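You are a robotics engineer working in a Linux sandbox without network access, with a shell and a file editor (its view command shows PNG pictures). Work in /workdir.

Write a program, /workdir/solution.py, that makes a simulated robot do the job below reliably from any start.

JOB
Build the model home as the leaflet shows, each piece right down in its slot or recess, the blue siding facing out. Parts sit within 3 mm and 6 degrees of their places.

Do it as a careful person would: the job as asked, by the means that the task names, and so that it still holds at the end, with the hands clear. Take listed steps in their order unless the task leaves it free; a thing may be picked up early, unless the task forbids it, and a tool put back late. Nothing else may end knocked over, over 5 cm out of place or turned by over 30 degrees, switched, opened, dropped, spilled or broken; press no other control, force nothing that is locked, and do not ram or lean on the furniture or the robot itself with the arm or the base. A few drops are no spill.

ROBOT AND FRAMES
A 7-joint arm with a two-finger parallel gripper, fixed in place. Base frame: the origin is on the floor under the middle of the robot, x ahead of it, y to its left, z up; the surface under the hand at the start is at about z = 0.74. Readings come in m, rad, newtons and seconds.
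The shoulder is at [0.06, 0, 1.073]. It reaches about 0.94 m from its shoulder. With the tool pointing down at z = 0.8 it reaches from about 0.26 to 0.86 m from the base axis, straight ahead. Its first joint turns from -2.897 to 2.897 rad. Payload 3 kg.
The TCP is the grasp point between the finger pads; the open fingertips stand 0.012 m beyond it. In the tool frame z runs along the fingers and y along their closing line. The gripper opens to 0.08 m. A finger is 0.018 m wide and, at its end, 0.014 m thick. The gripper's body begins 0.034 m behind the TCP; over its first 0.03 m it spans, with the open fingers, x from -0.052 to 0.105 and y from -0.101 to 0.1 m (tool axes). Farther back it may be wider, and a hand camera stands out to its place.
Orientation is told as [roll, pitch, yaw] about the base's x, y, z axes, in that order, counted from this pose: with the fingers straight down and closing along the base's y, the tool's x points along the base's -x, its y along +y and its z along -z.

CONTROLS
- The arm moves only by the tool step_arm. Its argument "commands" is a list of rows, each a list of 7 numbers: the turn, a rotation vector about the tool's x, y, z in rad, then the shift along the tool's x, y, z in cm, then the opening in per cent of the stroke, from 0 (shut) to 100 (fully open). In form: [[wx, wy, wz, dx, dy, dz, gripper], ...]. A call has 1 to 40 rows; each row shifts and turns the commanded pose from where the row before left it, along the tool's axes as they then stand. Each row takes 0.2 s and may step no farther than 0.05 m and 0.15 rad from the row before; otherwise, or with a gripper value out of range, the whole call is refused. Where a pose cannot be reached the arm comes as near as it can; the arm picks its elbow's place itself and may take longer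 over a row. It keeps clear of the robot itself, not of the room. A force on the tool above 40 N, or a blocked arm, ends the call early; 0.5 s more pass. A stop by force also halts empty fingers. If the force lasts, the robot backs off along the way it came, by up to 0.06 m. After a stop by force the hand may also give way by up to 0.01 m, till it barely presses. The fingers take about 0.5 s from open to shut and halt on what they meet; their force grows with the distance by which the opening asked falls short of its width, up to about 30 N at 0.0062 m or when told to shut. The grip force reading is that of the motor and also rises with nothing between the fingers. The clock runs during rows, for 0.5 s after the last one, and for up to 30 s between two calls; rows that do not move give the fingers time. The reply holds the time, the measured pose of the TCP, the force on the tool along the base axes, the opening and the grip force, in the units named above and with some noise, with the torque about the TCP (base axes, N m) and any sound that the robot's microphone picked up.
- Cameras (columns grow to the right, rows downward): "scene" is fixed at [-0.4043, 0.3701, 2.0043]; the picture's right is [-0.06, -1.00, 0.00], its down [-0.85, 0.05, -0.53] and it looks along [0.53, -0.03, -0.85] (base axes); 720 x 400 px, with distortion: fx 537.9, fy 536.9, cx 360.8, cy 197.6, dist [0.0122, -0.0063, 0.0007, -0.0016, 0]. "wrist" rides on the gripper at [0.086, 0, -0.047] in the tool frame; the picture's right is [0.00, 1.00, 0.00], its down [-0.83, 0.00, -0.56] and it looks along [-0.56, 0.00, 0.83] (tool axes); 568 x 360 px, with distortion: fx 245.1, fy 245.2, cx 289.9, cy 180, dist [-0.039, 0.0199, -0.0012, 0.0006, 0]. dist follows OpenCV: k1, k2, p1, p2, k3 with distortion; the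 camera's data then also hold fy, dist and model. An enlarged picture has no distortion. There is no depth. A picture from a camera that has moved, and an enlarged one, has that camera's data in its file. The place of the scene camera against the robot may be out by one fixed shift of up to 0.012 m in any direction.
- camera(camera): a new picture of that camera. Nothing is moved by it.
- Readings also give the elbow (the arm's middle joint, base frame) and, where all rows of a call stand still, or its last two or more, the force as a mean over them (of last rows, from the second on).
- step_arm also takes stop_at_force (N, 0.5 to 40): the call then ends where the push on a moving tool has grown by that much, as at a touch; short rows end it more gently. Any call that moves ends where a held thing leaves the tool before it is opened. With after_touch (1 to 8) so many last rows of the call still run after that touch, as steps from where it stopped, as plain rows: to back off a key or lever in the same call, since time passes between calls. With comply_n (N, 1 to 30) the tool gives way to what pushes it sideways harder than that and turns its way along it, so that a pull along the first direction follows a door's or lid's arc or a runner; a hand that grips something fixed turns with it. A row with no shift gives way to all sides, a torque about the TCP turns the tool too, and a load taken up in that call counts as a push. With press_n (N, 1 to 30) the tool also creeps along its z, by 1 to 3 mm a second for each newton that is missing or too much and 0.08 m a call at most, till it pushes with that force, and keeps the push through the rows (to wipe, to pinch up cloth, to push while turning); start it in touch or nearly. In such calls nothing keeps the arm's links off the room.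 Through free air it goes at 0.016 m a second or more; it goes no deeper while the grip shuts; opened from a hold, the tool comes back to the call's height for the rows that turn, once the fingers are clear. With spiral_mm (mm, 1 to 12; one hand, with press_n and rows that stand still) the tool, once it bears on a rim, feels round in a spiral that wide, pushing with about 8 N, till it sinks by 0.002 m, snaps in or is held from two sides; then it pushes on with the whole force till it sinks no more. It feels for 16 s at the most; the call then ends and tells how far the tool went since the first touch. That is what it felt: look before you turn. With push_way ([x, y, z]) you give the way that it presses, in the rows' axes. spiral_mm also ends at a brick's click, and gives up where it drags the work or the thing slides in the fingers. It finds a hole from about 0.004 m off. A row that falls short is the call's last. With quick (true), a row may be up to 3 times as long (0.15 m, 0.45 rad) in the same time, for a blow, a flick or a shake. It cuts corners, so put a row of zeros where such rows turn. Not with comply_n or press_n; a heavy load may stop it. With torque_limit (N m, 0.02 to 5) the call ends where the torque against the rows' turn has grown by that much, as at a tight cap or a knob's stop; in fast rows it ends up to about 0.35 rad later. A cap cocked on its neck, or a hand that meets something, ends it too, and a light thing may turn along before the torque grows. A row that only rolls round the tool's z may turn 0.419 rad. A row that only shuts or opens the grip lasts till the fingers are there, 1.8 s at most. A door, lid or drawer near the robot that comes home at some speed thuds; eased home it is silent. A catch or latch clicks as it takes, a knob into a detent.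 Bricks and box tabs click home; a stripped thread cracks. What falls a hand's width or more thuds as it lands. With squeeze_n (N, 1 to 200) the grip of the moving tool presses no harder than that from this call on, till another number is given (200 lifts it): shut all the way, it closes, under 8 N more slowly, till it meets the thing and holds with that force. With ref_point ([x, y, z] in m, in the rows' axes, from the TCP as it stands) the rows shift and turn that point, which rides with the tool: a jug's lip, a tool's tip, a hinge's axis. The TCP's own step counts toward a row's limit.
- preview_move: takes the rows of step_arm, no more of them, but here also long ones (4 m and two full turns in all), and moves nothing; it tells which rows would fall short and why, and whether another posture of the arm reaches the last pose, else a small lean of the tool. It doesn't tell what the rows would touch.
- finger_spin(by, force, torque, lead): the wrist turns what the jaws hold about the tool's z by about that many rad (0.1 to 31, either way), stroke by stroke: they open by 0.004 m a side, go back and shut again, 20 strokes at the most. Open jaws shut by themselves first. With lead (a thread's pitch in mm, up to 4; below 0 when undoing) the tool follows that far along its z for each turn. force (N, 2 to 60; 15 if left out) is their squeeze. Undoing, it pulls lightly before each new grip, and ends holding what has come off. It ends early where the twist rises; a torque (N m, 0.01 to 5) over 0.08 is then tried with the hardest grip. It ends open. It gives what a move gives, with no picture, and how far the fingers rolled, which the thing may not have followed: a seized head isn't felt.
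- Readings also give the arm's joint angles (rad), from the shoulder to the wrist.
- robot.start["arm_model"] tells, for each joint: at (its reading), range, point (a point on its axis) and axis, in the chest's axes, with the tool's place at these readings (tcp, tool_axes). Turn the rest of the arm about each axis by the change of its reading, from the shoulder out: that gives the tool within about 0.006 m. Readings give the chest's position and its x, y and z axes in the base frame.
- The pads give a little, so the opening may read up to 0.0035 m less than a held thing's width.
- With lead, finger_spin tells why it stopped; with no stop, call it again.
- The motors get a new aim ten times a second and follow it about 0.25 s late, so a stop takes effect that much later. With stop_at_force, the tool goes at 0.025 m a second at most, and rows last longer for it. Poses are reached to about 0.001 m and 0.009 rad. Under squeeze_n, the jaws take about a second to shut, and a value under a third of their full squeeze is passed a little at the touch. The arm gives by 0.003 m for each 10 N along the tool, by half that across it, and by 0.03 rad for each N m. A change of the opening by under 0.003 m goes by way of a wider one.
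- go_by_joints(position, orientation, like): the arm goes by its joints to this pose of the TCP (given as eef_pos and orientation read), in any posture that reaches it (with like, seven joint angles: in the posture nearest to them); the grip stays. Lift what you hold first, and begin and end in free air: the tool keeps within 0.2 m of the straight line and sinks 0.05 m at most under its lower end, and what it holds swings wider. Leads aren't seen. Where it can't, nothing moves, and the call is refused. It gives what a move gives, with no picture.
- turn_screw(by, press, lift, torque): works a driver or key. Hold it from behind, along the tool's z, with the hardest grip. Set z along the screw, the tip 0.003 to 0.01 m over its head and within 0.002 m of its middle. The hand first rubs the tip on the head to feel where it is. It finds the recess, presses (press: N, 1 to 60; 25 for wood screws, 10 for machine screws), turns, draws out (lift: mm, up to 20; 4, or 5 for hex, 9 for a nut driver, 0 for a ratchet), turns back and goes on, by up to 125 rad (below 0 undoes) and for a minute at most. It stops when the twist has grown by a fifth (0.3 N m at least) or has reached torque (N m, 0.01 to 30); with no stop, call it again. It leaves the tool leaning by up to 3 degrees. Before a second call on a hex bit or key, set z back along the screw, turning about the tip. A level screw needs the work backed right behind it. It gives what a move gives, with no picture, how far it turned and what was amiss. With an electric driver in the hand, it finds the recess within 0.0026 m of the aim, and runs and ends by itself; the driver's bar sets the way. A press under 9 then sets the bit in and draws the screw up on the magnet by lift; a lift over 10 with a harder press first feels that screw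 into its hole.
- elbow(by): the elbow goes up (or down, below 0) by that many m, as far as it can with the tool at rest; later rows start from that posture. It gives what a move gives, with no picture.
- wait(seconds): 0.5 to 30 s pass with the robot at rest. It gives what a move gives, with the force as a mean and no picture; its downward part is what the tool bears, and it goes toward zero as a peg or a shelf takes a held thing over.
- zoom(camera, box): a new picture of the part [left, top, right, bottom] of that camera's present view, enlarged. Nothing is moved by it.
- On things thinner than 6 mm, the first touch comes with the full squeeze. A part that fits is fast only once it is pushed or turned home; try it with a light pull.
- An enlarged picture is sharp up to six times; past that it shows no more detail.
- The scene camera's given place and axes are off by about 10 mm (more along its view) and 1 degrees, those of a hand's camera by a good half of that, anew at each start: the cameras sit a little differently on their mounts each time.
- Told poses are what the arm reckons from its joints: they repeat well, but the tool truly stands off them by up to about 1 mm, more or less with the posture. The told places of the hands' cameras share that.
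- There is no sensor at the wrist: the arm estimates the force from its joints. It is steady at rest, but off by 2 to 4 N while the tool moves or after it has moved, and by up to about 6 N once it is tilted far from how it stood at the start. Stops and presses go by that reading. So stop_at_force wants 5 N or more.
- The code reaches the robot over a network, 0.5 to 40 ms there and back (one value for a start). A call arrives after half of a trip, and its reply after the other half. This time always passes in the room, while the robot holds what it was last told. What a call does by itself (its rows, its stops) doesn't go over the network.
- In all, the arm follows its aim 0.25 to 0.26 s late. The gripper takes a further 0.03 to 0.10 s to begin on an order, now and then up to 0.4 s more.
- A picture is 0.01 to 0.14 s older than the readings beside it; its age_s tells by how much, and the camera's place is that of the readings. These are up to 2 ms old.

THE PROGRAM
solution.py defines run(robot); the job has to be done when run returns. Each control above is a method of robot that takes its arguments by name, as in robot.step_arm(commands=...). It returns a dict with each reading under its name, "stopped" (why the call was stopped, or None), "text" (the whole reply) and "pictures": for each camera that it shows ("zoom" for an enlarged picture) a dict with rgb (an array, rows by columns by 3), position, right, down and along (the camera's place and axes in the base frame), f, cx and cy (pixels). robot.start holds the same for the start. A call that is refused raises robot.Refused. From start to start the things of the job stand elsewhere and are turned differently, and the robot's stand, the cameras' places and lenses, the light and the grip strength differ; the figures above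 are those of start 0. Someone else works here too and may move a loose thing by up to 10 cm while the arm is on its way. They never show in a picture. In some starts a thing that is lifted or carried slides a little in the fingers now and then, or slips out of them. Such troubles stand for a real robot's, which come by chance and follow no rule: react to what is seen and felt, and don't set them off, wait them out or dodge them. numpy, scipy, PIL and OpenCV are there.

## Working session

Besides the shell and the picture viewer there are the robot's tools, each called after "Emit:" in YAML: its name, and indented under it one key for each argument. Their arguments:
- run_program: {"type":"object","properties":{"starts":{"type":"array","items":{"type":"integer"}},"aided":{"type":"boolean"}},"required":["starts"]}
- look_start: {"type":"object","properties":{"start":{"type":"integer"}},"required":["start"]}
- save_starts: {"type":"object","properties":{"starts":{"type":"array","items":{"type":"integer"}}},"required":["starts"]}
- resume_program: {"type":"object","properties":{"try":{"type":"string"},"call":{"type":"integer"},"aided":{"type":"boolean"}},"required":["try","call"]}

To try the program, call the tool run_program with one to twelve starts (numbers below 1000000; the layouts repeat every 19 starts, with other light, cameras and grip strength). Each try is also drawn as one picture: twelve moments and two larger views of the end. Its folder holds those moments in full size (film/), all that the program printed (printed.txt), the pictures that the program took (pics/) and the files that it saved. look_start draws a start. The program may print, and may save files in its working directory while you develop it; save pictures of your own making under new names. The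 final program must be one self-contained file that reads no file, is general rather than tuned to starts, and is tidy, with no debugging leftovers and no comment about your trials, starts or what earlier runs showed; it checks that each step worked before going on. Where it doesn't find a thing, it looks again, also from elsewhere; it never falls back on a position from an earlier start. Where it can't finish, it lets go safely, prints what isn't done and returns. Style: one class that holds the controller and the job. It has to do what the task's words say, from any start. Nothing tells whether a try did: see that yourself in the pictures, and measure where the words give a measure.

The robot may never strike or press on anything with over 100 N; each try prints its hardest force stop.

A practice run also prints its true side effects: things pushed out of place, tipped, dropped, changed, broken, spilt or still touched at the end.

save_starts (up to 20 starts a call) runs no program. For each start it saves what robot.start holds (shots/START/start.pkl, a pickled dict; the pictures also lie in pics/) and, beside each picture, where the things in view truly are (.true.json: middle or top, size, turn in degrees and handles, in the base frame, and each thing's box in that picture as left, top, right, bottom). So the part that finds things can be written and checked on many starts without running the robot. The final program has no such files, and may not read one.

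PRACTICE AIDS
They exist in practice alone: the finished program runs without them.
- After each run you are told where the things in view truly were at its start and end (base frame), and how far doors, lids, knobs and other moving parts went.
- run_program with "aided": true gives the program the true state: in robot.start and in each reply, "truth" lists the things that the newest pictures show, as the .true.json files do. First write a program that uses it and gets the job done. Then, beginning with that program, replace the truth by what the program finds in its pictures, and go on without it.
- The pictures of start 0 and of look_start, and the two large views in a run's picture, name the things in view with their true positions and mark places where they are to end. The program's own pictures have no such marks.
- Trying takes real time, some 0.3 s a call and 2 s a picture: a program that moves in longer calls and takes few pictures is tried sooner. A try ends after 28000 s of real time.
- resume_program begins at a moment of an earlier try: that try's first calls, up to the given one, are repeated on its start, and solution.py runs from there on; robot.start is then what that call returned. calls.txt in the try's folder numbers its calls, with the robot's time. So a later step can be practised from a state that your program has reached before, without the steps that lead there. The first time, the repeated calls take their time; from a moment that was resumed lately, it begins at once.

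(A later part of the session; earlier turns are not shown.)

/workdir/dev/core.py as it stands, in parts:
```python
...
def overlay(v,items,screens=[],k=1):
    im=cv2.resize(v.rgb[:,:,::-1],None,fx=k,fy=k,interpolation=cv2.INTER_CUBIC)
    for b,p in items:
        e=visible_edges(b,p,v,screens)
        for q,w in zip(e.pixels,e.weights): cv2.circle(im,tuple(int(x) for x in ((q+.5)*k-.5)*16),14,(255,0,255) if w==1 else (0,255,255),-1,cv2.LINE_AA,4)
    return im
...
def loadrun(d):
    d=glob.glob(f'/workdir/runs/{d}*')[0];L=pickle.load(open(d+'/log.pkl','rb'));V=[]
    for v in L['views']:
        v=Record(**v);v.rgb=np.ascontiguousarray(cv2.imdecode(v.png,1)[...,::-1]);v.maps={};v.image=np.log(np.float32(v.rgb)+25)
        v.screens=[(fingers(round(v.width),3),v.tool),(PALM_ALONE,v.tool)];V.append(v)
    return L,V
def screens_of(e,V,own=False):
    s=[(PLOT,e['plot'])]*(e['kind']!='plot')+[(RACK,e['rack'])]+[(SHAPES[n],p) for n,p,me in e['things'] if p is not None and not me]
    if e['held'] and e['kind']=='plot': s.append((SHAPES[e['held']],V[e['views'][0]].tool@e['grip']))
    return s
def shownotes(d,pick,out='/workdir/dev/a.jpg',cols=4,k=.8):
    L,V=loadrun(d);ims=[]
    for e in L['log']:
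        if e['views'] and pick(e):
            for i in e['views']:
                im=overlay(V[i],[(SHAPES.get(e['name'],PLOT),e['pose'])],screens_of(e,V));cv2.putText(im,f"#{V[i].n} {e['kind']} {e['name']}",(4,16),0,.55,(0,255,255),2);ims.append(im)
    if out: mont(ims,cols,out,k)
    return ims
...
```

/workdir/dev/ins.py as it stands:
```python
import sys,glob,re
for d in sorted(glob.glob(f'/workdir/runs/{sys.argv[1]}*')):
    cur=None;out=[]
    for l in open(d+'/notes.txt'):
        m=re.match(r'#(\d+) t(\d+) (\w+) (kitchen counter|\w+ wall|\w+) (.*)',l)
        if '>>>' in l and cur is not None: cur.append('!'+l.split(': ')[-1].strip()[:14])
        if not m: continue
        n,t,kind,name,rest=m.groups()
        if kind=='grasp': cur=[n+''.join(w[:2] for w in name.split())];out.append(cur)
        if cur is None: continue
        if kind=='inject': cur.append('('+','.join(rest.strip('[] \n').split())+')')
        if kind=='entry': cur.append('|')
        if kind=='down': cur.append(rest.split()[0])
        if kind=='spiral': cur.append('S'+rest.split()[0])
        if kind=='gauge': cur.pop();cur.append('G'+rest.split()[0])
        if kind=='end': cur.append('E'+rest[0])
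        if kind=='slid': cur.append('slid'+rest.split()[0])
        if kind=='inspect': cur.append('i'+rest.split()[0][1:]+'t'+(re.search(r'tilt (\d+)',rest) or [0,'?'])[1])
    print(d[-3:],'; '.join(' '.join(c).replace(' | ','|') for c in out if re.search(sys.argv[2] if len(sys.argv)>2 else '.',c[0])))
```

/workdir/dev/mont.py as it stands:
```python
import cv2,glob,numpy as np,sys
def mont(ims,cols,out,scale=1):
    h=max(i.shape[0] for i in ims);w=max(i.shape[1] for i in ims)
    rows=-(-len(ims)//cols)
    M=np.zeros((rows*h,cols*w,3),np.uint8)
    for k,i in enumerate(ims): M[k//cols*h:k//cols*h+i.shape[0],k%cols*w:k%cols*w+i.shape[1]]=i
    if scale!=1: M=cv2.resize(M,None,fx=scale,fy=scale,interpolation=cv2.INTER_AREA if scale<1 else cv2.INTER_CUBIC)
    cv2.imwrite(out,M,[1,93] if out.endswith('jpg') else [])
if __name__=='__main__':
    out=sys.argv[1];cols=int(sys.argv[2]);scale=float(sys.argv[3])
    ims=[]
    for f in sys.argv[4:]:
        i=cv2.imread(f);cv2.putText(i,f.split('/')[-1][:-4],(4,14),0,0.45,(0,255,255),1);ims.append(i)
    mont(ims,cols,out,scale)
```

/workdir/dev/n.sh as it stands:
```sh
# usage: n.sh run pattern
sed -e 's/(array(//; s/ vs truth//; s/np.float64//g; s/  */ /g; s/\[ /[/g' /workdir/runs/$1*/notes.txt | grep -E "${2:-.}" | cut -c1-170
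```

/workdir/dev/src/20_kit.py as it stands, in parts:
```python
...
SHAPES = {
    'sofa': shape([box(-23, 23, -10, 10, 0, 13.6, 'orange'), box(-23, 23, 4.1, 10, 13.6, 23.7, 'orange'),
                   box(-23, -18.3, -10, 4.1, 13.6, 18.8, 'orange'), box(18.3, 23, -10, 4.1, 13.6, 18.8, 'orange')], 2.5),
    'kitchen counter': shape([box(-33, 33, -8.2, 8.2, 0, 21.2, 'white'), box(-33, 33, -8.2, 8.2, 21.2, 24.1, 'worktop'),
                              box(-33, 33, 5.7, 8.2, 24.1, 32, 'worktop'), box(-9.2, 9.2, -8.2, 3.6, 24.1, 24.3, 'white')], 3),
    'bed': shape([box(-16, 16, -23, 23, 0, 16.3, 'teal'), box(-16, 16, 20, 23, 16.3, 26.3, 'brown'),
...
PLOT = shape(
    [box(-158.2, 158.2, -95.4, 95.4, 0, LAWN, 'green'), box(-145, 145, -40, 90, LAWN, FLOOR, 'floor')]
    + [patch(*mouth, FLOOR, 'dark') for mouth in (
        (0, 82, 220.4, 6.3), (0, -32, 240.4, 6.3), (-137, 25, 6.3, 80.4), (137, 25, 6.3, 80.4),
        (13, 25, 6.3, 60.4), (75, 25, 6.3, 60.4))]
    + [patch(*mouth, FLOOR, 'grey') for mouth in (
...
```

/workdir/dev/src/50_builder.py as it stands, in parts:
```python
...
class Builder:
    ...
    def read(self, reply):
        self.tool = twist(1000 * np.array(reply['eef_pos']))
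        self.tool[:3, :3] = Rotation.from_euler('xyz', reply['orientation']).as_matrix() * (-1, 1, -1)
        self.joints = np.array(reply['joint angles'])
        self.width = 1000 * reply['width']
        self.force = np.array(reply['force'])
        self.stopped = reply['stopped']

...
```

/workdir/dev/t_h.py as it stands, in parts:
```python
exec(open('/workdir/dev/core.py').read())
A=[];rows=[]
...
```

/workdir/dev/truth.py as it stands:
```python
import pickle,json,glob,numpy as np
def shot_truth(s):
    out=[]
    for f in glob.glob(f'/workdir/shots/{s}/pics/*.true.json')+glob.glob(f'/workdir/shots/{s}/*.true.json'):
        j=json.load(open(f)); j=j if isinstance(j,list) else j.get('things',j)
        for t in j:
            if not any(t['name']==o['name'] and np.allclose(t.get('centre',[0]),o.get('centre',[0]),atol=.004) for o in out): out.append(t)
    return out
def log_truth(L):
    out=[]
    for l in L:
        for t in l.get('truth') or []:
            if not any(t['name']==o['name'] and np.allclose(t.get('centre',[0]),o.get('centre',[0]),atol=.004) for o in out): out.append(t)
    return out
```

View /workdir/start0/pics/000_scene.png

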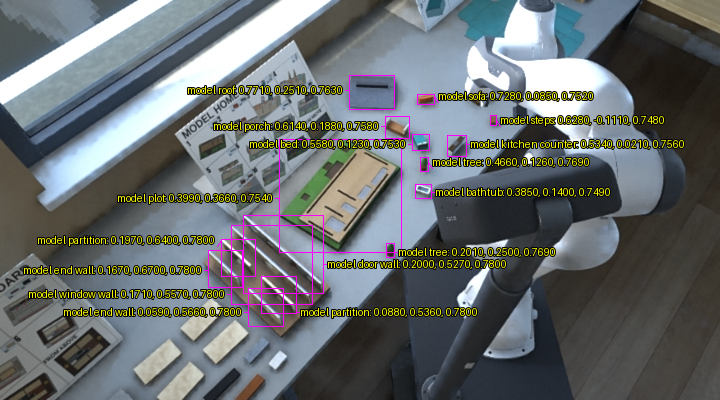

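```bash
cd /workdir; python3 dev/ins.py 015 | cut -c1-1100; echo; python3 dev/ins.py 016 'pa$|enwa|tr'| cut -c1-900
```

```text
t57 48so|-0.3 -0.2 i.77t0 !it has moved; 110kico|-0.8 -0.8 i.90t0; 141be|-0.5 -0.5 i.94t0; 174ba|-0.2 -0.2 i.95t0; 205pa|0.3 0.2 i.93t0; 236pa|-0.5 -0.6 i.99t0; 265wiwa|7.2 6.9|8.6 8.4|10.0 9.1 -0.9 i.98t0; 310enwa|0.2 0.3 i.89t0; 342enwa|10.2 1.2 1.2 i.98t0; 374dowa|7.8 6.2 6.0|7.5 6.2 6.1|4.7 4.6|5.9 5.9|5.7 5.4|5.7 5.7|1.0 1.0 i.99t0; 453ro|0.1 -0.0 i.91t0; 485po|0.3 0.3 i.77t0; 516st|0.5 0.4 i.91t0; 548tr|0.1 0.1 i.98t0; 579tr|-0.0 -0.1 i.97t0 !#601 >>> The m
t58 46so|0.3 0.3 i.99t0; 76kico|0.9 0.9 i.84t0; 109be|0.2 0.2 i.87t0; 143ba|0.7 0.6 i.89t0 !it does not si !it has moved; 295ba|2.9 2.9|5.1 4.9|6.0 2.8 2.7|2.7 2.7|2.8 2.7|5.4 5.3|6.8 6.7|2.7 2.6 i.84t0 !it has moved; 382pa slid[|9.3 9.2 slid[-0.4|2.7 2.4 slid[|12.7 12.7|12.5 12.5|11.3 11.5 slid[|9.6 8.4 8.1 slid[|13.3 12.8 slid[-0.3|10.7 10.7 slid[|14.3 13.2 13.0 slid[ slid[|12.7 7.4 7.4 slid[ slid[|15.4 14.6 14.6 slid[|15.8 15.9 slid[ slid[-0.2|13.7 13.4|13.2 13.4 slid[ !it does not go slid[|8.9 8.7|9.1 9.1 slid[|7.1 7.1|7.4 7.4|7.1 7.0 slid[ slid[|12.1 11.5 slid[|12.1 12.1 slid[ slid[|7.8 6.8 6.7 slid[|15.1 14.7|6.6 5.5 5.5|5.4 5.4 slid[|8.7 7.5 7.5|14.4 14.2 slid[|15.2 14.7 !it does not go|15.1 14.8|15.1 14.7|15.0 14.8|14.7 14.4|14.4 14.2 slid[|14.9 14.8|15.5 15.4|15.2 14.9|15.3 15.3|15.1 15.0 slid[ slid[|13.2 13.4 slid[|15.8 15.8 slid[-0.2|17.0 17.7 !it does not go|16.9 17.5|16.8 17.2|16.8 16.9 slid[-0.|18.8 18.7|18.8 19.9 slid[ slid[|23.5 23.5 slid[ slid[|26.8 26.9 slid[ slid[|34.2 34.2|34.4 34.5 slid[|40.9 41.0|41.0 41.1|41.0 41.0|41.1 41.1 !it does not go !the arm was st !#79
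t62 47so|-0.3 -0.4 i.97t0; 78kico|2.6 -0.1 i.99t0; 109be|-0.5 -0.5 i.90t0; 139ba|-0.7 -0.7 i.99t0; 171pa|0.3 0.2 i.97t0; 203pa|0.0 -0.1 i.96t0; 234wiwa|8.1 0.3 i.96t0; 265enwa slid[|11.0 2.7 2.5 i.98t0; 297enwa|1.5 0.6 0.6 i.98t0; 329dowa|0.4 0.4 i.96t0; 361ro|0.7 0.7 i.94t0 !there is no wa !there is no wa !there is no wa !there is no wa !there is no wa !there is no wa !#406 >>> IMPAS; 420st|-0.1 -0.3; 443st|0.8 0.8 i.92t0; 474tr slid[ slid[|5.3 5.0|4.7 4.7|4.4 4.5|4.6 4.6 slid[-0.5|4.4 4.5|4.5 4.6|4.5 4.5|4.4 4.4|4.4 4.1|4.2 4.2|4.3 4.3|4.2 4.1|4.0 4.0 !it does not go !there is no fr slid[|-1.0 -1.0; 623tr|-0.4 -0.6 i.96t0; 654tr|0.1 0.1 i.97t0 !porch
t64 47so|-0.4 -0.5 i.99t0; 79kico|2.3 -0.7 i.97t0; 110be|-0.3 -0.5 i.99t0; 142ba|-0.2 -0.3 i.99t0; 176pa|0.5 0.5 i.97t0; 206pa|0.4 0.4 i.96t0; 235wiwa|0.3 0.3 i.92t0; 266enwa|0.1 -0.0 i.98t0; 297enwa|0.3 0.3 i.96t0; 330dowa|-0.2 -0.2 i.98t0; 362ro|-0.1 -0.1 i.95t0; 396po slid[|0.7 0.5 i.00t0 !the hand met s !the hand met s; 458st|-0.1 -0.4; 482st slid[-1.5|7.1 7.0|6.9 6.8|1.3 1.3 i.98t0; 532tr|4.2 -0.3 i.95t0; 564tr|6.1 4.8 0.6 0.5 i.94t0 !#591 >>> The m
t65 43so|0.3 0.1 i.97t0; 75kico|-0.4 -0.4 i.94t0; 105be|-0.2 -0.3 i.98t0; 137ba|-0.0 -0.0 i.98t0; 167pa|1.3 1.3 i.98t0; 199pa|0.9 0.9 i.98t0; 229wiwa|9.2 7.9 5.8 5.9|5.2 5.2 slid[|-0.3 -0.3 i.98t0; 277enwa|8.9 0.8 0.7 i.97t0; 312enwa|8.0 -0.4 i.98t0; 342dowa|0.6 0.6 i.97t0; 373ro|-0.8 -0.8 i.88t0; 406po|0.1 0.0 i.98t0; 437st|0.6 0.5 i.99t0; 469tr|0.7 0.8 i.98t0; 500tr|0.1 0.1 i.96t0 !#522 >>> The m
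t72 45so|-0.2 -0.2 i.90t0; 96kico|2.9 2.5|2.8 2.6|4.0 4.0|3.9 3.9|3.8 3.8|3.9 3.6|4.1 4.1|3.8 3.8|3.8 3.8|4.1 4.1|3.8 3.7|4.2 4.2|3.8 3.4 !it does not go|-0.0 -0.0; 220kico !the arm was st !#290 >>> IMPAS; 302be|0.0 -0.1 i.98t0; 332ba|0.2 0.0 i.97t0; 366pa|-0.5 -0.6 i.96t0; 399pa|-0.4 -0.4 i.98t0; 430wiwa|-0.1 -0.2 i.90t0; 461enwa|-0.2 -0.4 i.93t0; 491enwa|-0.0 -0.3 i.95t0; 525dowa slid[|9.5 7.2 6.6|6.6 6.8|6.5 6.5|6.4 6.4|8.7 6.4 6.4|5.2 4.7|7.4 7.3|7.2 6.9|6.7 6.7|6.5 6.5|6.3 6.3 slid[|13.4 13.2|9.1 8.6 !it does not go|8.4 3.4 3.3|3.1 3.2|10.9 9.5 8.7 8.3|7.5 7.1|7.2 7.0|6.6 3.2 3.0; 691dowa slid[|2.7 2.3 i.75t0 !it does not si; 760dowa|7.3 2.9 2.0 2.0 i.97t0; 794ro|0.2 0.2 i.92t0; 825po slid[-0.4|0.5 0.6 i.99t0; 864st slid[|-1.1 -1.2; 886st !the arm was st; 956st|0.1 0.0; 980st|5.1 0.9 0.9 i.99t0; 1015tr|5.3 4.6 slid[|5.8 5.8|5.6 5.4|0.1 -0.1 i.92t0; 1071tr|8.2 8.2|8.2 8.1|7.3 7.2|7.8 7.7|7.4 7.4 slid[-1.|7.2 7.2|6.3 6.2|7.2 7.2|6.2 6.1|7.3 7.3|6.2 6.1|7.3 7.3|6.7 6.4 !it does not go|0.7 0.6; 1201tr|0.8 0.8 i.92t0 !kitchen counte
t74 42so slid[|3.0 3.0|-1.0 -1.1 i.95t0; 81kico|3.4 3.5|2.2 -0.7 i.97t0; 119be|-1.0 -1.0 i.98t0; 149ba|-0.3 -0.3 i.93t0; 180pa|-0.2 -0.2 i.92t0; 212pa|-0.1 -0.2 i.85t0; 243wiwa|9.2 4.7 4.4 slid[|1.3 0.9 i.93t0; 284enwa|8.6 -0.3 i.92t0; 314enwa|0.0 -0.1 i.94t0; 348dowa|-0.7 -0.7 i.95t0; 384ro !there is no fr|0.3 0.1; 413ro !there is no fr|-0.1 -0.1 !there is no fr !there is no fr !there is no fr !there is no fr !#426 >>> IMPAS; 439po|0.0 0.0 i.00t0; 472st slid[-0.4 slid[|3.3 3.3 slid[ slid[-1.4|7.5 7.1 slid[|0.4 0.3 i.68t0; 524tr|-0.3 -0.2 i.84t0; 559tr|5.2 -0.5 i.97t0 !roof
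t75 48so|-0.0 -0.2 i.99t0; 80kico|-0.1 -0.2 i.96t0; 111be|0.3 0.2 i.98t0; 141ba|-0.0 -0.2 i.97t0; 174pa|0.6 0.6 i.98t0; 204pa|0.4 0.4 i.96t0; 234wiwa|0.1 -0.0 i.97t0; 264enwa|-0.1 -0.2 i.98t0; 294enwa|-0.4 -0.4 i.96t0; 325dowa|0.2 0.2 i.98t0; 359ro|0.4 0.4 i.86t0 !it has moved; 407po slid[-0.4|1.8 0.4 i.00t0; 441st|0.6 0.6 i.99t0; 473tr|-0.0 -0.0 i.95t0; 507tr slid[|0.3 0.3 i.95t0 !#529 >>> The m
t85 46so|-0.2 -0.3 i.94t0; 142kico slid[ slid[-1.5|3.5 2.0 2.0 slid[-1.3 slid[-1.2|1.4 1.4 slid[-1.5 i.72t4; 184be slid[|0.0 0.0 i.98t0; 215ba|-0.3 -0.3 i.95t0; 246pa|-0.2 -0.3 i.96t0; 276pa|-0.6 -0.6 i.95t0; 305wiwa slid[ slid[|7.8 0.6 0.6 i.97t0; 336enwa|-0.2 -0.2 i.94t0; 367enwa|-0.7 -0.8 i.94t0; 398dowa|-0.3 -0.3 i.90t0; 429ro|1.0 0.8 i.90t0; 461po|0.5 0.5 i.99t0; 494st slid[ slid[|5.6 0.5 0.5 i.00t0; 527tr|0.1 0.1 i.95t0; 566tr|6.4 0.6 0.6 i.94t0 !#589 >>> The m
t86 47so|-0.6 -0.7 i.99t0; 77kico|1.7 -0.4 i.96t0; 109be|-0.7 -0.7 i.98t0 !it has moved; 155ba|-0.9 -1.0 i.98t0; 190pa|-0.4 -0.4 i.98t0; 222pa|8.4 0.2 i.96t0; 254wiwa|-1.4 -1.4 i.97t0; 286enwa|-0.4 -0.4 i.97t0; 316enwa|-0.3 -0.3 i.97t0; 350dowa|7.2 -0.5 i.99t0; 382ro|-0.0 0.1 i.92t0; 414po slid[|5.0 4.9|0.1 0.1 i.98t0; 454st|0.3 0.3 i.00t0; 487tr|0.4 0.3 i.96t0; 520tr|-0.3 -0.4; 544tr !a pose is out |0.0 -0.1; 566tr !a pose is out |-0.1 -0.1; 588tr !a pose is out |-0.3 -0.3; 611tr !a pose is out |-0.1 -0.1; 634tr !a pose is out  !#636 >>> IMPAS|0.2 0.1 !tree !tree
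t87 44so slid[|1.0 0.0 i.94t15; 76kico|0.4 0.4 i.89t0; 108be|0.5 0.5 i.99t0; 141ba|-0.1 -0.1 i.95t0; 173pa|0.1 0.1 i.97t0; 205pa|0.3 0.2 i.95t0; 236wiwa|-0.3 -0.4 i.94t0; 266enwa|1.3 1.3 i.87t0; 298enwa|-0.6 -0.6 i.87t0; 331dowa|9.1 5.7 5.4 slid[|8.0 4.6 4.2 slid[|8.5 4.1 3.8 slid[|9.5 8.8 8.7 slid[|5.2 2.8 2.9 slid[|8.5 4.9 4.8 slid[-0.|4.4 4.1 slid[-0.|9.4 9.0|9.0 9.0|9.0 9.2|8.7 4.6 4.1 slid[-0. i.77t2; 442ro|5.9 5.9|6.3 5.3 5.4|5.9 6.1|6.4 5.5 5.4|6.4 5.7|5.1 4.9|5.9 6.0|5.0 4.9|4.9 4.6 slid[ slid[-0.3|5.0 3.9 3.9 slid[-0.6 slid[-0.1|4.4 4.4 slid[-0.3 slid[-0.5|5.4 4.2 3.9|5.5 5.6 !it does not go|-2.0 -2.0; 571ro|6.4 6.1|6.4 5.4 5.3|6.2 5.1 5.0|5.9 4.9 4.9|5.6 4.7 4.8|6.0 5.2 5.2|6.6 6.5|6.0 5.3|6.0 5.0 4.9|5.2 5.1|6.6 5.7 5.8|5.9 5.2|6.4 6.4 !it does not go|0.1 -1.4 !it has moved; 717ro|5.8 5.7|6.1 5.9|5.7 5.4|5.6 5.1|5.6 4.7 4.7|5.7 4.8 4.9 slid[-0.4|3.9 2.8 2.7 slid[-0.1 slid[-0.4|4.4 3.5 3.7|4.1 3.4|4.3 3.4 3.4|4.0 3.5|4.6 4.6|4.9 3.9 3.8 !it does not go|-1.6 -1.7; 850ro|5.8 5.4|6.0 6.1|6.8 6.0 6.0|6.4 6.0|5.5 5.4 slid[-0.3|3.2 2.3 2.2 i.93t4 !it does not si; 920ro|5.5 5.7|6.
t88 42so slid[-0.5|2.5 2.5|6.0 6.0 slid[|2.9 2.8 i.96t0; 86kico|3.7 0.8 0.8 i.95t0; 118be|1.0 1.0 slid[ i.98t0; 148ba slid[|2.7 2.7 slid[-0.4 i.91t0; 180pa|-0.1 -0.1 i.93t0; 212pa slid[-0.9|0.7 0.7 i.92t0; 244wiwa|7.1 0.6 0.6 i.93t0; 276enwa slid[|0.3 0.0 i.95t0; 306enwa|0.4 0.1 i.93t0; 339dowa|8.5 0.9 0.9 i.74t0 !it does not si; 420dowa slid[|4.3 2.6 1.9 i.98t0; 454ro|1.1 1.1 i.86t0; 487po !the held thing; 501po|2.8 1.3 1.3 i.79t0; 539st|2.0 2.0; 560st slid[-0.3|7.2 6.8|7.8 7.7|7.9 7.9|6.4 1.7 1.7 i.86t0; 618tr slid[|1.7 1.7 i.93t0; 652tr slid[ !the plot has b|1.2 0.8; 686tr|2.0 2.0 i.92t0 !#710 >>> The m

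101 248pa (-2.,-0.2) G0.3|10.0 S-0.3 -0.4 i.97t0; 281pa (-0.4,-1.) G0.6|9.0 S0.0 0.0 i.99t0; 348enwa (1.7,0.5) G0.6|9.9 S0.2 0.2 i.99t0; 381enwa (1.1,0.8) G0.6|9.2 S0.1 -0.3 i.92t0; 614tr (1.2,-1.6)|6.0 S-0.1 -0.1 i.95t0; 645tr (-1.9,-0.5)|6.8 S4.7 4.7|6.3 S3.5 3.3|3.7 S2.6 2.7|3.9 S-1.5 -1.4 i.79t0 i.76t0 !it does not si; 704tr -0.3; 728tr (0.9,-1.8)|5.8 S-0.1 -0.1 i.95t0 !#749 >>> The m
102 169pa (2.,-0.2) G0.3|10.5 S5.7 6.0 G2.5|3.2 S2.0 2.0 G-1.2|3.9 S2.5 2.6 G-0.8|2.6 S0.9 1.1 i.83t8; 236pa (1.8,-0.5) G0.6|9.5 S0.2 0.2 i.97t0; 302enwa (1.3,-0.8) G0.3|9.2 S-0.2 -0.3 i.98t0; 335enwa (1.7,-0.5) G0.6|0.2 0.0 i.99t0; 574tr !it met somethi; 601tr !it met somethi 0.1; 632tr !it met somethi 0.3; 663tr !it met somethi -0.2; 694tr !it met somethi -0.1; 725tr !it met somethi !#735 >>> Trace
103 163pa (-1.7,-0.6) G0.6|0.2 0.0 i.89t0; 195pa (-1.2,-0.8) G0.7|0.3 -0.1 i.88t0; 283enwa (0.9,0.9) G0.8|0.2 0.2 i.93t0; 315enwa (-1.4,-0.7) G0.6|8.5 S-1.7 -2.0 i.97t0; 471tr (2.,0.2)|6.1 S-3.5 -3.7 i.74t0; 500tr (1.2,-1.6)|6.0 S-5.6 -5.6 i.78t0 i.69t0 !it does not si !#578 >>> Trace
t95 169pa (-1.6,0.6) G1.0|8.8 S-0.7 -0.7 i.00t0; 202pa (1.4,0.7) G0.7|9.6 S0.1 0.1 i.00t0; 268enwa (-1.3,0.8) G0.4|9.7 S0.0 0.0 i.99t0; 302enwa (2.,-0.2) G0.8|10.7 S0.4 0.3 i.99t0
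t96 324pa (1.6,0.6) G0.8|10.7 S5.5 5.6 G2.5|3.2 S2.5 2.4 G-0.7|2.5 S1.2 1.2 G-2.0|3.1 S2.0 2.4 G-0.6|2.5 S0.9 0.8 i.53t10 i.30t10 !it does not si !#447 >>> Trace
t97 197tr 0.1; 221pa (-0.6,-1.) G0.3|-0.2 -0.2 i.99t0; 253pa (2.,-0.1) G0.3|10.4 S6.9 5.7 G2.7|3.7 S2.5 2.6 G-0.4|3.1 S2.3 2.3 G-0.9|2.1 S1.1 0.9 i.74t8; 363enwa (-0.3,-1.) G0.4|-0.1 -0.2 i.99t0; 394enwa (0.2,-1.) G0.5|-0.3 -0.3 i.99t0; 589tr (-1.8,0.9)|5.9 S4.5 1.8|6.3 S1.9 2.5|5.1 S1.7 1.3|7.2 S-0.8 -2.4 i.66t94; 643tr (0.7,-1.9)|6.2 S0.0 0.0 i.92t0 !#663 >>> The m
t98 170pa (2.,-0.1) G0.3|10.4 S4.9 5.3 G2.1|3.1 S1.0 1.0 i.90t8; 214pa (-1.4,-0.7) G0.4|8.8 S-1.3 -1.8 i.97t0; 280enwa (-0.3,-1.) G0.6|0.0 0.0 i.98t0; 311enwa (-1.7,0.5) G0.8|10.4 S-0.7 -0.8 i.98t0; 529tr (-1.9,0.6)|5.8 S1.2 1.3|2.6 S1.1 1.6|1.4 S-0.4 0.3 i.70t23; 576tr (-1.9,-0.7)|6.1 S2.4 1.9|3.0 S-0.9 -1.0 i.69t25 i.75t25 !it does not si !#657 >>> Trace
t99 164pa (-1.1,0.8) G0.6|9.0 S0.0 -1.3 i.31t0 i.97t0; 199pa (0.3,1.) G0.6|0.1 0.1 i.99t0; 296enwa (1.5,0.7) G0.5|10.5 S4.3 3.3 G-0.5|5.8 S0.8 0.9 i.97t7; 341enwa (1.9,-0.3) G0.7|10.7 S4.6 4.4 G0.8|6.9 S1.9 1.9 G-1.6|6.2 S0.9 0.7 i.97t7; 579tr (-0.3,2.)|5.7 S0.0 -0.1 i.53t0 i.63t0 !it does not si; 613tr (-1.2,-1.6)|1.0 0.6 i.99t0; 642tr (0.6,1.9)|5.8 S0.0 -0.3 i.58t87 i.39t87 !it does not si !#711 >>> Trace
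```

```bash
cd /workdir; sh dev/n.sh 016_start101 . | sed -n 1,400p | cut -c1-150 | awk 'NR>60 && NR<175'
```

```text
#215 t311 pick bathtub 0.94 merit 24.3 tilt 0.00 final True [0.2 0.2 0.7] yaw 179.4 tilt 0
#218 t315 grasp bathtub 19.5
#219 t315 held bathtub 0.84 [0.5 -0.2 0.3] yaw 179.5 tilt 0 by [-0.3 0.3 0.5] [-0. 1. -2.]
#223 t319 held bathtub 0.84 [0.5 0.4 0.7] yaw -179.8 tilt 0 by [-0.4 -0. 0.5] [-0. 1. 1.]
#224 t319 plot plot 0.46 0.85 [0.2 0.5 0.6] yaw -0.4 tilt 0 moved [-0.3 -2.4 0.6] [1. -0. -13.]
#226 t0 inject bathtub [-1.3 1.5]
#227 t323 held bathtub 0.87 [0.4 0.2 0.9] yaw 179.6 tilt 0 by [-0.4 0. 0.5] [-0. 1. 0.]
#228 t323 plot plot 0.96 0.85 [0.1 0.4 0.4] yaw -0.4 tilt 0 moved [-0.1 -0.1 0.4] [1. -0. 0.]
#229 t325 entry bathtub (0, 0) off [-0.9 1.7 7.6] [-2. -0. 1.]
#230 t328 down bathtub 4.0 True off [-0.9 1.5 4. ] [-2. -0. 1.]
 #231 step_arm ['force: [0.8, 2.8, 1.2]', 'mean force: [-0.1, 1.84, 8.2]', 'width: 0.0195', 'the tool went since the first touch: [-0.0027, -0.0024, -
#231 t336 spiral bathtub -0.1 [0.8 2.8 1.2] off [2.6 1.5 -0.1] [-3. -0. 2.]
#232 t339 down bathtub -0.1 True off [2.4 1.4 -0.1] [-2. -0. 2.]
#236 t342 inspect bathtub 0.87 miss 2.6 [0.5 -0.2 1.2] yaw 179.7 tilt 0 off [1.6 -2. 0.5] [-0. 2. 2.]
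#242 t359 examine partition 1.74 [-0.2 0.2 0.6] yaw -0.6 tilt 0
#245 t364 pick partition 1.00 merit 24.8 tilt 0.00 final True [0.5 -0.1 0. ] yaw -0.6 tilt 0
#248 t368 grasp partition 5.5
#249 t368 held partition 0.98 [-0. 0.3 2.2] yaw 0.1 tilt 1 by [-0.5 -0.2 2.4] [-6. -9. -3.]
#254 t376 held partition 0.94 [0.1 0.1 2. ] yaw -0.4 tilt 0 by [-0.4 0.1 1.8] [-3. -4. -1.]
#255 t376 plot plot 0.52 0.81 [0.3 0.1 0.1] yaw 0.3 tilt 0 moved [-0.8 -2.3 0.1] [1. -0. -5.]
#257 t0 inject partition [-2. -0.2]
#258 t379 held partition 1.00 [-0. 0.6 2.7] yaw -0.5 tilt 0 by [-0.5 -0.1 2.1] [-3. -6. -1.]
#259 t379 plot plot 0.93 0.83 [0.3 0.4 0.3] yaw 0.3 tilt 0 moved [-0. 0.2 0.3] [0. -0. 1.]
#261 t385 down partition 0.3 True off [-2.4 5.7 10.3] [4. -1. 4.]
#261 t385 gauge partition 0.3
#263 t388 entry partition (0, 0) off [-1.8 0.1 12.7] [4. -1. 4.]
#264 t390 down partition 10.0 True off [-1.9 0.1 10. ] [4. 1. 4.]
 #265 step_arm ['force: [1.4, -0.7, 1.2]', 'mean force: [0.65, -0.4, 7.29]', 'width: 0.0055', 'the tool went since the first touch: [-0.0026, -0.0004,
#265 t395 spiral partition -0.3 [1.4 -0.7 1.2] off [-0.1 -1.4 -0.3] [8. -7. -4.]
#266 t398 down partition -0.4 False off [-0.1 -1.2 -0.4] [8. -6. -4.]
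#270 t402 inspect partition 0.97 miss 0.2 [0.2 -0.5 0.2] yaw 0.3 tilt 0 off [0.2 -0.2 0.2] [-7. 6. -1.]
#275 t411 examine partition 1.70 [-0.6 -0. 0.3] yaw -0.6 tilt 0
#278 t416 pick partition 1.00 merit 24.8 tilt 0.00 final True [-0.3 -0.6 0. ] yaw -0.5 tilt 0
#281 t420 grasp partition 5.5
#282 t420 held partition 0.98 [-0. 0.1 1.9] yaw 0.3 tilt 0 by [-0.8 -0. 1.8] [-5. -8. -2.]
#287 t427 held partition 0.85 [0.4 0.3 2.2] yaw -0.6 tilt 0 by [-0.7 0.1 1.3] [-2. -2. -2.]
#288 t427 plot plot 0.92 0.82 [0.2 0.7 0.3] yaw 0.3 tilt 0 moved [-0.1 0.3 0.3] [0. -1. -0.]
#290 t0 inject partition [-0.4 -1. ]
#291 t433 held partition 0.90 [0.1 0.1 1.2] yaw -0.6 tilt 0 by [-0.7 0.1 1.2] [-1. -3. 0.]
#292 t433 plot plot 0.93 0.84 [0.4 0.2 0.1] yaw 0.3 tilt 0 moved [0.2 -0.5 0.1] [-0. 0. -0.]
#294 t438 down partition 0.6 True off [-0.5 -6.6 10.6] [4. 0. 4.]
#294 t438 gauge partition 0.6
#296 t441 entry partition (0, 0) off [-0.5 -1.1 12.6] [4. 0. 2.]
#297 t443 down partition 9.0 True off [-0.1 -1. 9. ] [4. 0. 2.]
 #298 step_arm ['force: [-0.2, 1.0, 1.3]', 'mean force: [-0.27, -0.89, 6.59]', 'width: 0.0055', 'the tool went since the first touch: [0.0, -0.0004, -
#298 t446 spiral partition 0.0 [-0.2 1. 1.3] off [0.2 -0.9 0. ] [-0. 2. 2.]
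#299 t448 down partition 0.0 True off [0.2 -0.8 0. ] [-0. 2. 2.]
#303 t452 inspect partition 0.99 miss 0.4 [0.6 0.2 0.4] yaw -0.5 tilt 0 off [-0.1 0.2 0.4] [-0. -2. 4.]
#308 t462 examine window wall 1.82 1.65 [0.1 -0.5 -0. ] yaw -0.6 tilt 0
#311 t467 pick window wall 0.99 merit 23.1 tilt 0.00 final True [0. -0.4 0. ] yaw -0.6 tilt 0
#314 t471 grasp window wall 5.7
#315 t471 held window wall 0.85 [-0.4 -0.2 1.7] yaw 0.5 tilt 0 by [0. 0.2 1.6] [-1. 10. 1.]
#320 t479 held window wall 0.96 [-0.5 -0.6 1.1] yaw 0.1 tilt 0 by [0. 0. 1.4] [-2. 22. 2.]
#321 t479 plot plot 0.92 0.82 [-0.6 0.1 -0.3] yaw 0.3 tilt 0 moved [-0.9 -0.1 -0.3] [-0. -1. 0.]
#323 t0 inject window wall [1.1 -0.9]
#324 t483 held window wall 0.79 [0.3 -0.7 1.9] yaw -0.0 tilt 0 by [-0. -0.1 1.8] [-3. 12. -3.]
#325 t483 plot plot 0.88 0.67 [-0.7 0.1 -0.1] yaw 0.3 tilt 0 moved [-0.1 0. -0.1] [-0. -0. -0.]
#327 t489 down window wall 0.4 True off [0.6 -7. 10.4] [-0. -0. -6.]
#327 t489 gauge window wall 0.4
#329 t491 entry window wall (0, 0) off [-0.8 -0.8 18.4] [2. 54. 1.]
#331 t497 end window wall True [1.5 0.4 -0.5] off [1.7 -0.5 10.9] [2. 62. -1.]
#333 t503 down window wall -0.2 True off [-0.6 -1.2 -0.2] [-0. 3. 1.]
#337 t507 inspect window wall 0.90 miss 0.9 [-0.1 -0.6 0. ] yaw 0.2 tilt 0 off [0.7 0.6 0. ] [0. 3. -1.]
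#342 t515 examine end wall 1.79 1.61 [-0.7 -0.1 0.4] yaw -0.5 tilt 0
#345 t520 pick end wall 0.99 merit 23.6 tilt 0.00 final True [-0.1 -0.2 0. ] yaw -0.6 tilt 0
#348 t524 grasp end wall 5.5
#349 t524 held end wall 1.00 [0.5 0.2 2.1] yaw 0.3 tilt 0 by [-0.5 -0.1 2. ] [-6. -10. -3.]
#354 t533 held end wall 0.96 [-0.1 -0.5 2.1] yaw -0.4 tilt 0 by [-0.5 -0. 1.7] [-4. -5. -3.]
#355 t533 plot plot 0.90 0.80 [-0.3 0.6 0.5] yaw 0.3 tilt 0 moved [0.4 0.5 0.5] [-0. 0. -0.]
#357 t0 inject end wall [1.7 0.5]
#358 t537 held end wall 0.99 [-0.1 -0.3 1.7] yaw 0.1 tilt 0 by [-0.4 0.1 1.4] [-3. -5. 1.]
#359 t537 plot plot 0.88 0.78 [0. 0.6 0. ] yaw 0.3 tilt 0 moved [0.4 -0.1 0. ] [0. 0. 1.]
#361 t543 down end wall 0.6 True off [-2.5 6.8 10.6] [0. 0. -3.]
#361 t543 gauge end wall 0.6
#363 t546 entry end wall (0, 0) off [1.5 0.9 12.3] [-0. -2. -3.]
#364 t548 down end wall 9.9 True off [1.3 0.9 9.9] [0. 0. -3.]
 #365 step_arm ['force: [-0.3, -0.1, 0.9]', 'mean force: [-1.47, -1.44, 7.32]', 'width: 0.0055', 'the tool went since the first touch: [-0.0007, -0.00
#365 t550 spiral end wall 0.2 [-0.3 -0.1 0.9] off [0.2 0.5 0.2] [-5. -2. -5.]
#366 t553 down end wall 0.2 True off [0.3 0.5 0.2] [-5. -2. -5.]
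#370 t557 inspect end wall 0.99 miss 0.7 [-0.1 0.6 0.4] yaw 0.1 tilt 0 off [-0.4 0.2 0.4] [5. 2. -4.]
#375 t562 examine end wall 1.82 1.62 [-0.5 -0.3 -0.3] yaw -0.5 tilt 0
#378 t568 pick end wall 1.00 merit 24.7 tilt 0.00 final True [0.1 -0.8 0. ] yaw -0.5 tilt 0
#381 t572 grasp end wall 5.5
#382 t572 held end wall 1.00 [0.5 0.7 1.9] yaw -0.7 tilt 0 by [-0.8 -0.1 1.6] [-5. -7. -4.]
#388 t580 held end wall 0.93 [0.4 0.2 1.1] yaw -0.5 tilt 0 by [-0.6 0.2 1. ] [-2. -2. 1.]
#389 t580 plot plot 0.91 0.81 [0.2 0.8 0.2] yaw 0.3 tilt 0 moved [0.2 0.3 0.2] [0. -1. -1.]
#391 t0 inject end wall [1.1 0.8]
#392 t584 held end wall 0.96 [0. 0.4 0.9] yaw -0.5 tilt 0 by [-0.6 -0.1 1. ] [-1. -2. -2.]
#393 t584 plot plot 0.92 0.82 [0.2 0.4 0.3] yaw 0.3 tilt 0 moved [0. -0.4 0.3] [0. -0. 0.]
#395 t590 down end wall 0.6 True off [5.4 6.7 10.6] [1. 1. 3.]
#395 t590 gauge end wall 0.6
#397 t592 entry end wall (0, 0) off [1. 0.4 13. ] [1. 1. 3.]
#398 t594 down end wall 9.2 True off [1.3 0.4 9.2] [-0. 1. 3.]
 #399 step_arm ['force: [-2.7, 0.1, 1.4]', 'mean force: [-0.03, 2.63, 6.61]', 'width: 0.0055', 'the tool went since the first touch: [-0.0011, -0.003,
#399 t602 spiral end wall 0.1 [-2.7 0.1 1.4] off [3.5 1.9 0.1] [-4. 11. -4.]
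#400 t604 down end wall -0.3 False off [3. 1.6 -0.3] [-4. 13. -4.]
#404 t608 inspect end wall 0.92 miss 2.8 [0.5 0.3 -0.2] yaw -0.0 tilt 0 off [0.8 -2.2 -0.2] [3. -13. -6.]
#409 t618 examine door wall 1.78 1.62 [-0.5 -0.3 0.2] yaw -0.5 tilt 0
#412 t622 pick door wall 1.00 merit 20.2 tilt 0.00 final True [-0.3 -0.7 0. ] yaw -0.6 tilt 0
#415 t626 grasp door wall 5.7
#416 t626 held door wall 0.99 [-0.2 -1. 1.8] yaw 0.4 tilt 0 by [0. 0.1 1.5] [-3. 4. -1.]
#421 t633 held door wall 0.98 [-0.6 1. 2.2] yaw -0.5 tilt 0 by [-0. -0.1 1.9] [-3. -0. -1.]
#422 t633 plot plot 0.78 0.67 [0.7 0.2 0.1] yaw -0.1 tilt 0 moved [-0.5 -1.2 0.1] [-0. 0. -7.]
#424 t0 inject door wall [-0.6 -0.9]
#425 t638 held door wall 0.97 [-0.8 0.5 2.5] yaw -0.1 tilt 0 by [-0. -0.1 2. ] [-3. -5. -2.]
#426 t638 plot plot 0.88 0.78 [0.5 -0.3 0.4] yaw -0.2 tilt 0 moved [-0.3 -0.6 0.4] [-0. -0. -2.]
#428 t644 down door wall 0.4 True off [-0.6 5.1 10.4] [4. -0. 1.]
#428 t644 gauge door wall 0.4
#430 t646 entry door wall (0, 0) off [1.1 -0.6 19. ] [-0. -52. -2.]
#432 t652 end door wall True [1.2 2.4 -1.7] off [-1.2 -0.7 11.3] [2. -59. -1.]
#434 t658 down door wall -0.0 True off [1.4 -0.3 -0. ] [2. -5. -4.]
#438 t662 inspect door wall 0.98 miss 1.4 [-0.7 0.4 0.3] yaw -0.3 tilt 0 off [-1.5 -0.2 0.3] [-1. 5. -2.]
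#443 t668 examine roof 1.72 [0. 0.3 0.2] yaw 179.5 tilt 0
#447 t675 pick roof 0.92 merit 19.5 tilt 0.35 final True [0.8 0.1 -0.4] yaw 179.6 tilt 0
```

```bash
cd /workdir; for r in 015_start72 015_start88 016_start101; do echo == $r; sh dev/n.sh $r . | grep -B4 -A3 -E "held thing|thud|slipped" | cut -c1-210; done; grep -l -E "held thing|thud" runs/01*/notes.txt; ls runs/015_start72
```

```text
== 015_start72
#214 t270 examine kitchen counter 1.55 1.10 [-0. -0.6 -0.9] yaw 0.2 tilt 0
#217 t273 pick kitchen counter 0.94 merit 24.5 tilt 0.00 final True [0.3 -0.5 0. ] yaw 0.1 tilt 0
#220 t278 grasp kitchen counter 16.4
#221 t278 held kitchen counter 0.83 0.75 0.74 [0.3 0.6 0.3] yaw 0.3 tilt 0 by [0.2 0.1 0.4] [-1. -13. 5.]
 #224 go_by_joints ['force: [5.3, 9.8, 0.7]', 'width: 0.0', 'stopped: the held thing left the tool; the commanded pose is now the measured one']
#224 >>> kitchen counter: the arm was stopped on its way (the held thing left the tool; the commanded pose is now the measured one)
#229 t289 examine kitchen counter 0.45 0.48 [0.4 26.8 8.1] yaw 152.9 tilt 90
#235 t297 examine kitchen counter 0.83 0.93 [-6.5 3. 7.7] yaw -0.3 tilt 90
#239 t304 examine kitchen counter 0.61 0.60 [101. 25.4 8. ] yaw -168.2 tilt 90
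--
#880 t1196 examine steps 1.84 1.46 [-0.1 0.4 -1. ] yaw 0.1 tilt 0
#883 t1199 pick steps 0.77 merit 11.8 tilt 0.35 final True [0.4 1.2 -0.1] yaw 0.1 tilt 0
#886 t1203 grasp steps 27.0
#887 t1203 held steps 0.97 0.89 0.83 [-0.2 -0.5 -0.2] yaw -0.1 tilt 0 by [0.6 0. -0.1] [-0. 55. 0.]
 #890 go_by_joints ['force: [-0.2, -1.2, -1.3]', 'width: 0.0', 'heard: thud', 'stopped: the held thing left the tool; the commanded pose is now the measured one']
#890 >>> steps: the arm was stopped on its way (the held thing left the tool; the commanded pose is now the measured one)
#895 t1216 examine steps 0.04 0.04 [193.4 153.1 -0.1] yaw 34.1 tilt 0
#901 t1224 examine steps 0.95 0.63 [85.4 245. -0.8] yaw 98.9 tilt 0
#908 t1232 examine steps 0.27 0.26 [247.5 189.6 -0.2] yaw 3.1 tilt 0
== 015_start88
#480 t676 examine porch 1.73 [0.1 -0.4 -1.1] yaw 0.3 tilt 0
#483 t681 pick porch 0.81 merit 9.2 tilt 0.35 final True [-0.4 -0.8 0. ] yaw 0.3 tilt 0
#487 t686 grasp porch 63.2
#488 t686 held porch 0.80 0.73 0.65 [-0.9 -1.3 -0.1] yaw 0.3 tilt 0 by [-0.2 0.1 -0.3] [-0. -17. 1.]
 #490 step_arm ['force: [-1.6, -1.6, 0.0]', 'width: 0.0', 'heard: thud', 'stopped in row 7: the held thing left the tool; the commanded pose is now the measured one']
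#490 >>> porch: the arm was stopped on its way (stopped in row 7: the held thing left the tool; the commanded pose is now the measured one)
#495 t698 examine porch 1.78 [0.1 -0. -0.8] yaw 0.3 tilt 0
#498 t703 pick porch 0.83 merit 12.5 tilt 0.35 final True [-0.3 -0.5 0. ] yaw 0.4 tilt 0
#501 t707 grasp porch 63.2
== 016_start101
#158 t224 examine bed 1.76 1.04 [0.8 0.9 0.2] yaw 0.2 tilt 0
#161 t229 pick bed 0.98 merit 22.8 tilt 0.00 final True [0.7 0.7 0.1] yaw 0.3 tilt 0
#165 t234 grasp bed 31.2
#166 t234 held bed 0.97 [0.9 0.7 0.3] yaw 0.3 tilt 0 by [0.2 0.3 -0.1] [-0. 3. 1.]
 #169 go_by_joints ['force: [1.1, 0.8, -0.5]', 'width: 0.0', 'stopped: the held thing left the tool; the commanded pose is now the measured one']
#169 >>> bed: the arm was stopped on its way (the held thing left the tool; the commanded pose is now the measured one)
#174 t248 examine bed 0.56 0.56 [-24. 85.6 0.1] yaw 44.0 tilt 0
#180 t256 examine bed 1.94 1.09 [-0.5 0.5 -0.4] yaw 0.4 tilt 0
#183 t259 pick bed 0.91 merit 23.2 tilt 0.00 final True [-0.8 -0.2 0.1] yaw 0.4 tilt 0
runs/015_start72/notes.txt
runs/015_start88/notes.txt
runs/016_start101/notes.txt
runs/016_start102/notes.txt
runs/016_start98/notes.txt
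calls.txt
film
film.png
log.pkl
notes.txt
pics
printed.txt
solution.py
```

```bash
cd /workdir; for r in 016_start102 016_start98; do echo == $r; sh dev/n.sh $r . | grep -B5 -A3 -E "held thing|thud|slipped" | cut -c1-210; done; sed -n '222,225p;888,891p' runs/015_start72/calls.txt | cut -c1-260; sed -n '488,491p' runs/015_start88/calls.txt | cut -c1-260;  sed -n '167,170p' runs/016_start101/calls.txt | cut -c1-260
```

```text
== 016_start102
#571 t961 pick tree 0.98 merit 21.2 tilt 0.35 final True [-0.5 -1.6 0.1] yaw 55.6 tilt 0
#574 t966 grasp tree 19.8
#575 t966 held tree 0.96 [0.5 -0.3 1.8] yaw 55.4 tilt 0 by [-1. 0.5 1.2] [-3. -30. -0.]
#579 t971 held tree 0.97 [1.3 -1. 1. ] yaw 55.9 tilt 0 by [-1. 0. 1.1] [-2. -29. -0.]
#580 t971 plot plot 0.87 0.77 [0.3 -1.1 -0.1] yaw -0.2 tilt 0 moved [-0. -0.8 -0.1] [0. -0. -1.]
 #582 step_arm ['force: [-1.5, -1.7, -0.1]', 'width: 0.0', 'stopped in row 15: the held thing left the tool; the commanded pose is now the measured one']
#582 >>> tree: it met something above its place
#587 t984 examine tree 1.17 [0.9 3.8 4. ] yaw 146.2 tilt 91
#594 t993 examine tree 1.86 [-0.4 -1.3 0.6] yaw 12.8 tilt 0
== 016_start98
#597 t1010 entry tree (-0.5, 0) off [-3.1 -0.8 9.1] [-0. -1. -6.]
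#598 t1012 down tree 3.0 True off [-3. -1. 3.] [-0. -1. -6.]
 #599 step_arm ['force: [-1.7, -0.7, 9.8]', 'mean force: [-0.07, -1.12, 8.61]', 'width: 0.02', 'the tool went since the first touch: [0.0021, -0.0007, -0.0039]']
#599 t1030 spiral tree -0.9 [-1.7 -0.7 9.8] off [-2.9 2.1 -0.9] [10. -3. -25.]
#600 t1032 down tree -1.0 True off [-3.2 2.1 -1. ] [14. 4. -33.]
 #603 step_arm ['force: [0.2, 1.0, 0.0]', 'width: 0.028', 'heard: thud']
#604 t1036 inspect tree 0.69 miss 4.7 [116. -145.5 -7.8] yaw -47.2 tilt 25 off [1.1 4.9 -0.9] [9. -11. -33.]
#608 t1041 inspect tree 0.75 miss 5.0 [116.6 -146. -7.7] yaw -47.2 tilt 25 off [1.8 4.9 -0.8] [9. -11. -33.]
#608 >>> tree: it does not sit right
222 279.6 s step_arm
223 280.8 s step_arm
224 281.8 s go_by_joints
225 283.6 s step_arm
888 1205.3 s step_arm
889 1207.7 s step_arm
890 1209.8 s go_by_joints
891 1211.5 s step_arm
488 688.1 s step_arm
489 691.6 s step_arm
490 693.3 s step_arm
491 694.9 s go_by_joints
167 235.9 s step_arm
168 237.4 s step_arm
169 240.4 s go_by_joints
170 242.1 s step_arm
```

```bash
cd /workdir; export OMP_NUM_THREADS=1; cat > /tmp/t.py <<'E'
exec(open('/workdir/dev/core.py').read())
ims=[]
for r,ns in (('015_start72',(229,235,895)),('016_start101',(174,)),('016_start96',None),('016_start98',None)):
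    L,V=loadrun(r)
    if ns is None:
        es=[e for e in L['log'] if e['kind']=='inspect' and e['name'] in('tree','partition')][-2:]
    else: es=[e for e in L['log'] if e['n'] in ns and e['views']]
    for e in es:
        for i in e['views'][:2 if ns else 1]:
            im=overlay(V[i],[(SHAPES.get(e['name'],PLOT),e['pose'])],screens_of(e,V));cv2.putText(im,f"{r[-3:]} #{V[i].n} {e['kind']} {e['name']}",(4,16),0,.55,(0,255,255),2);ims.append(im)
mont(ims,3,'/workdir/dev/a.jpg',.8)
E
python3 /tmp/t.py
```

```text
(no output)
```

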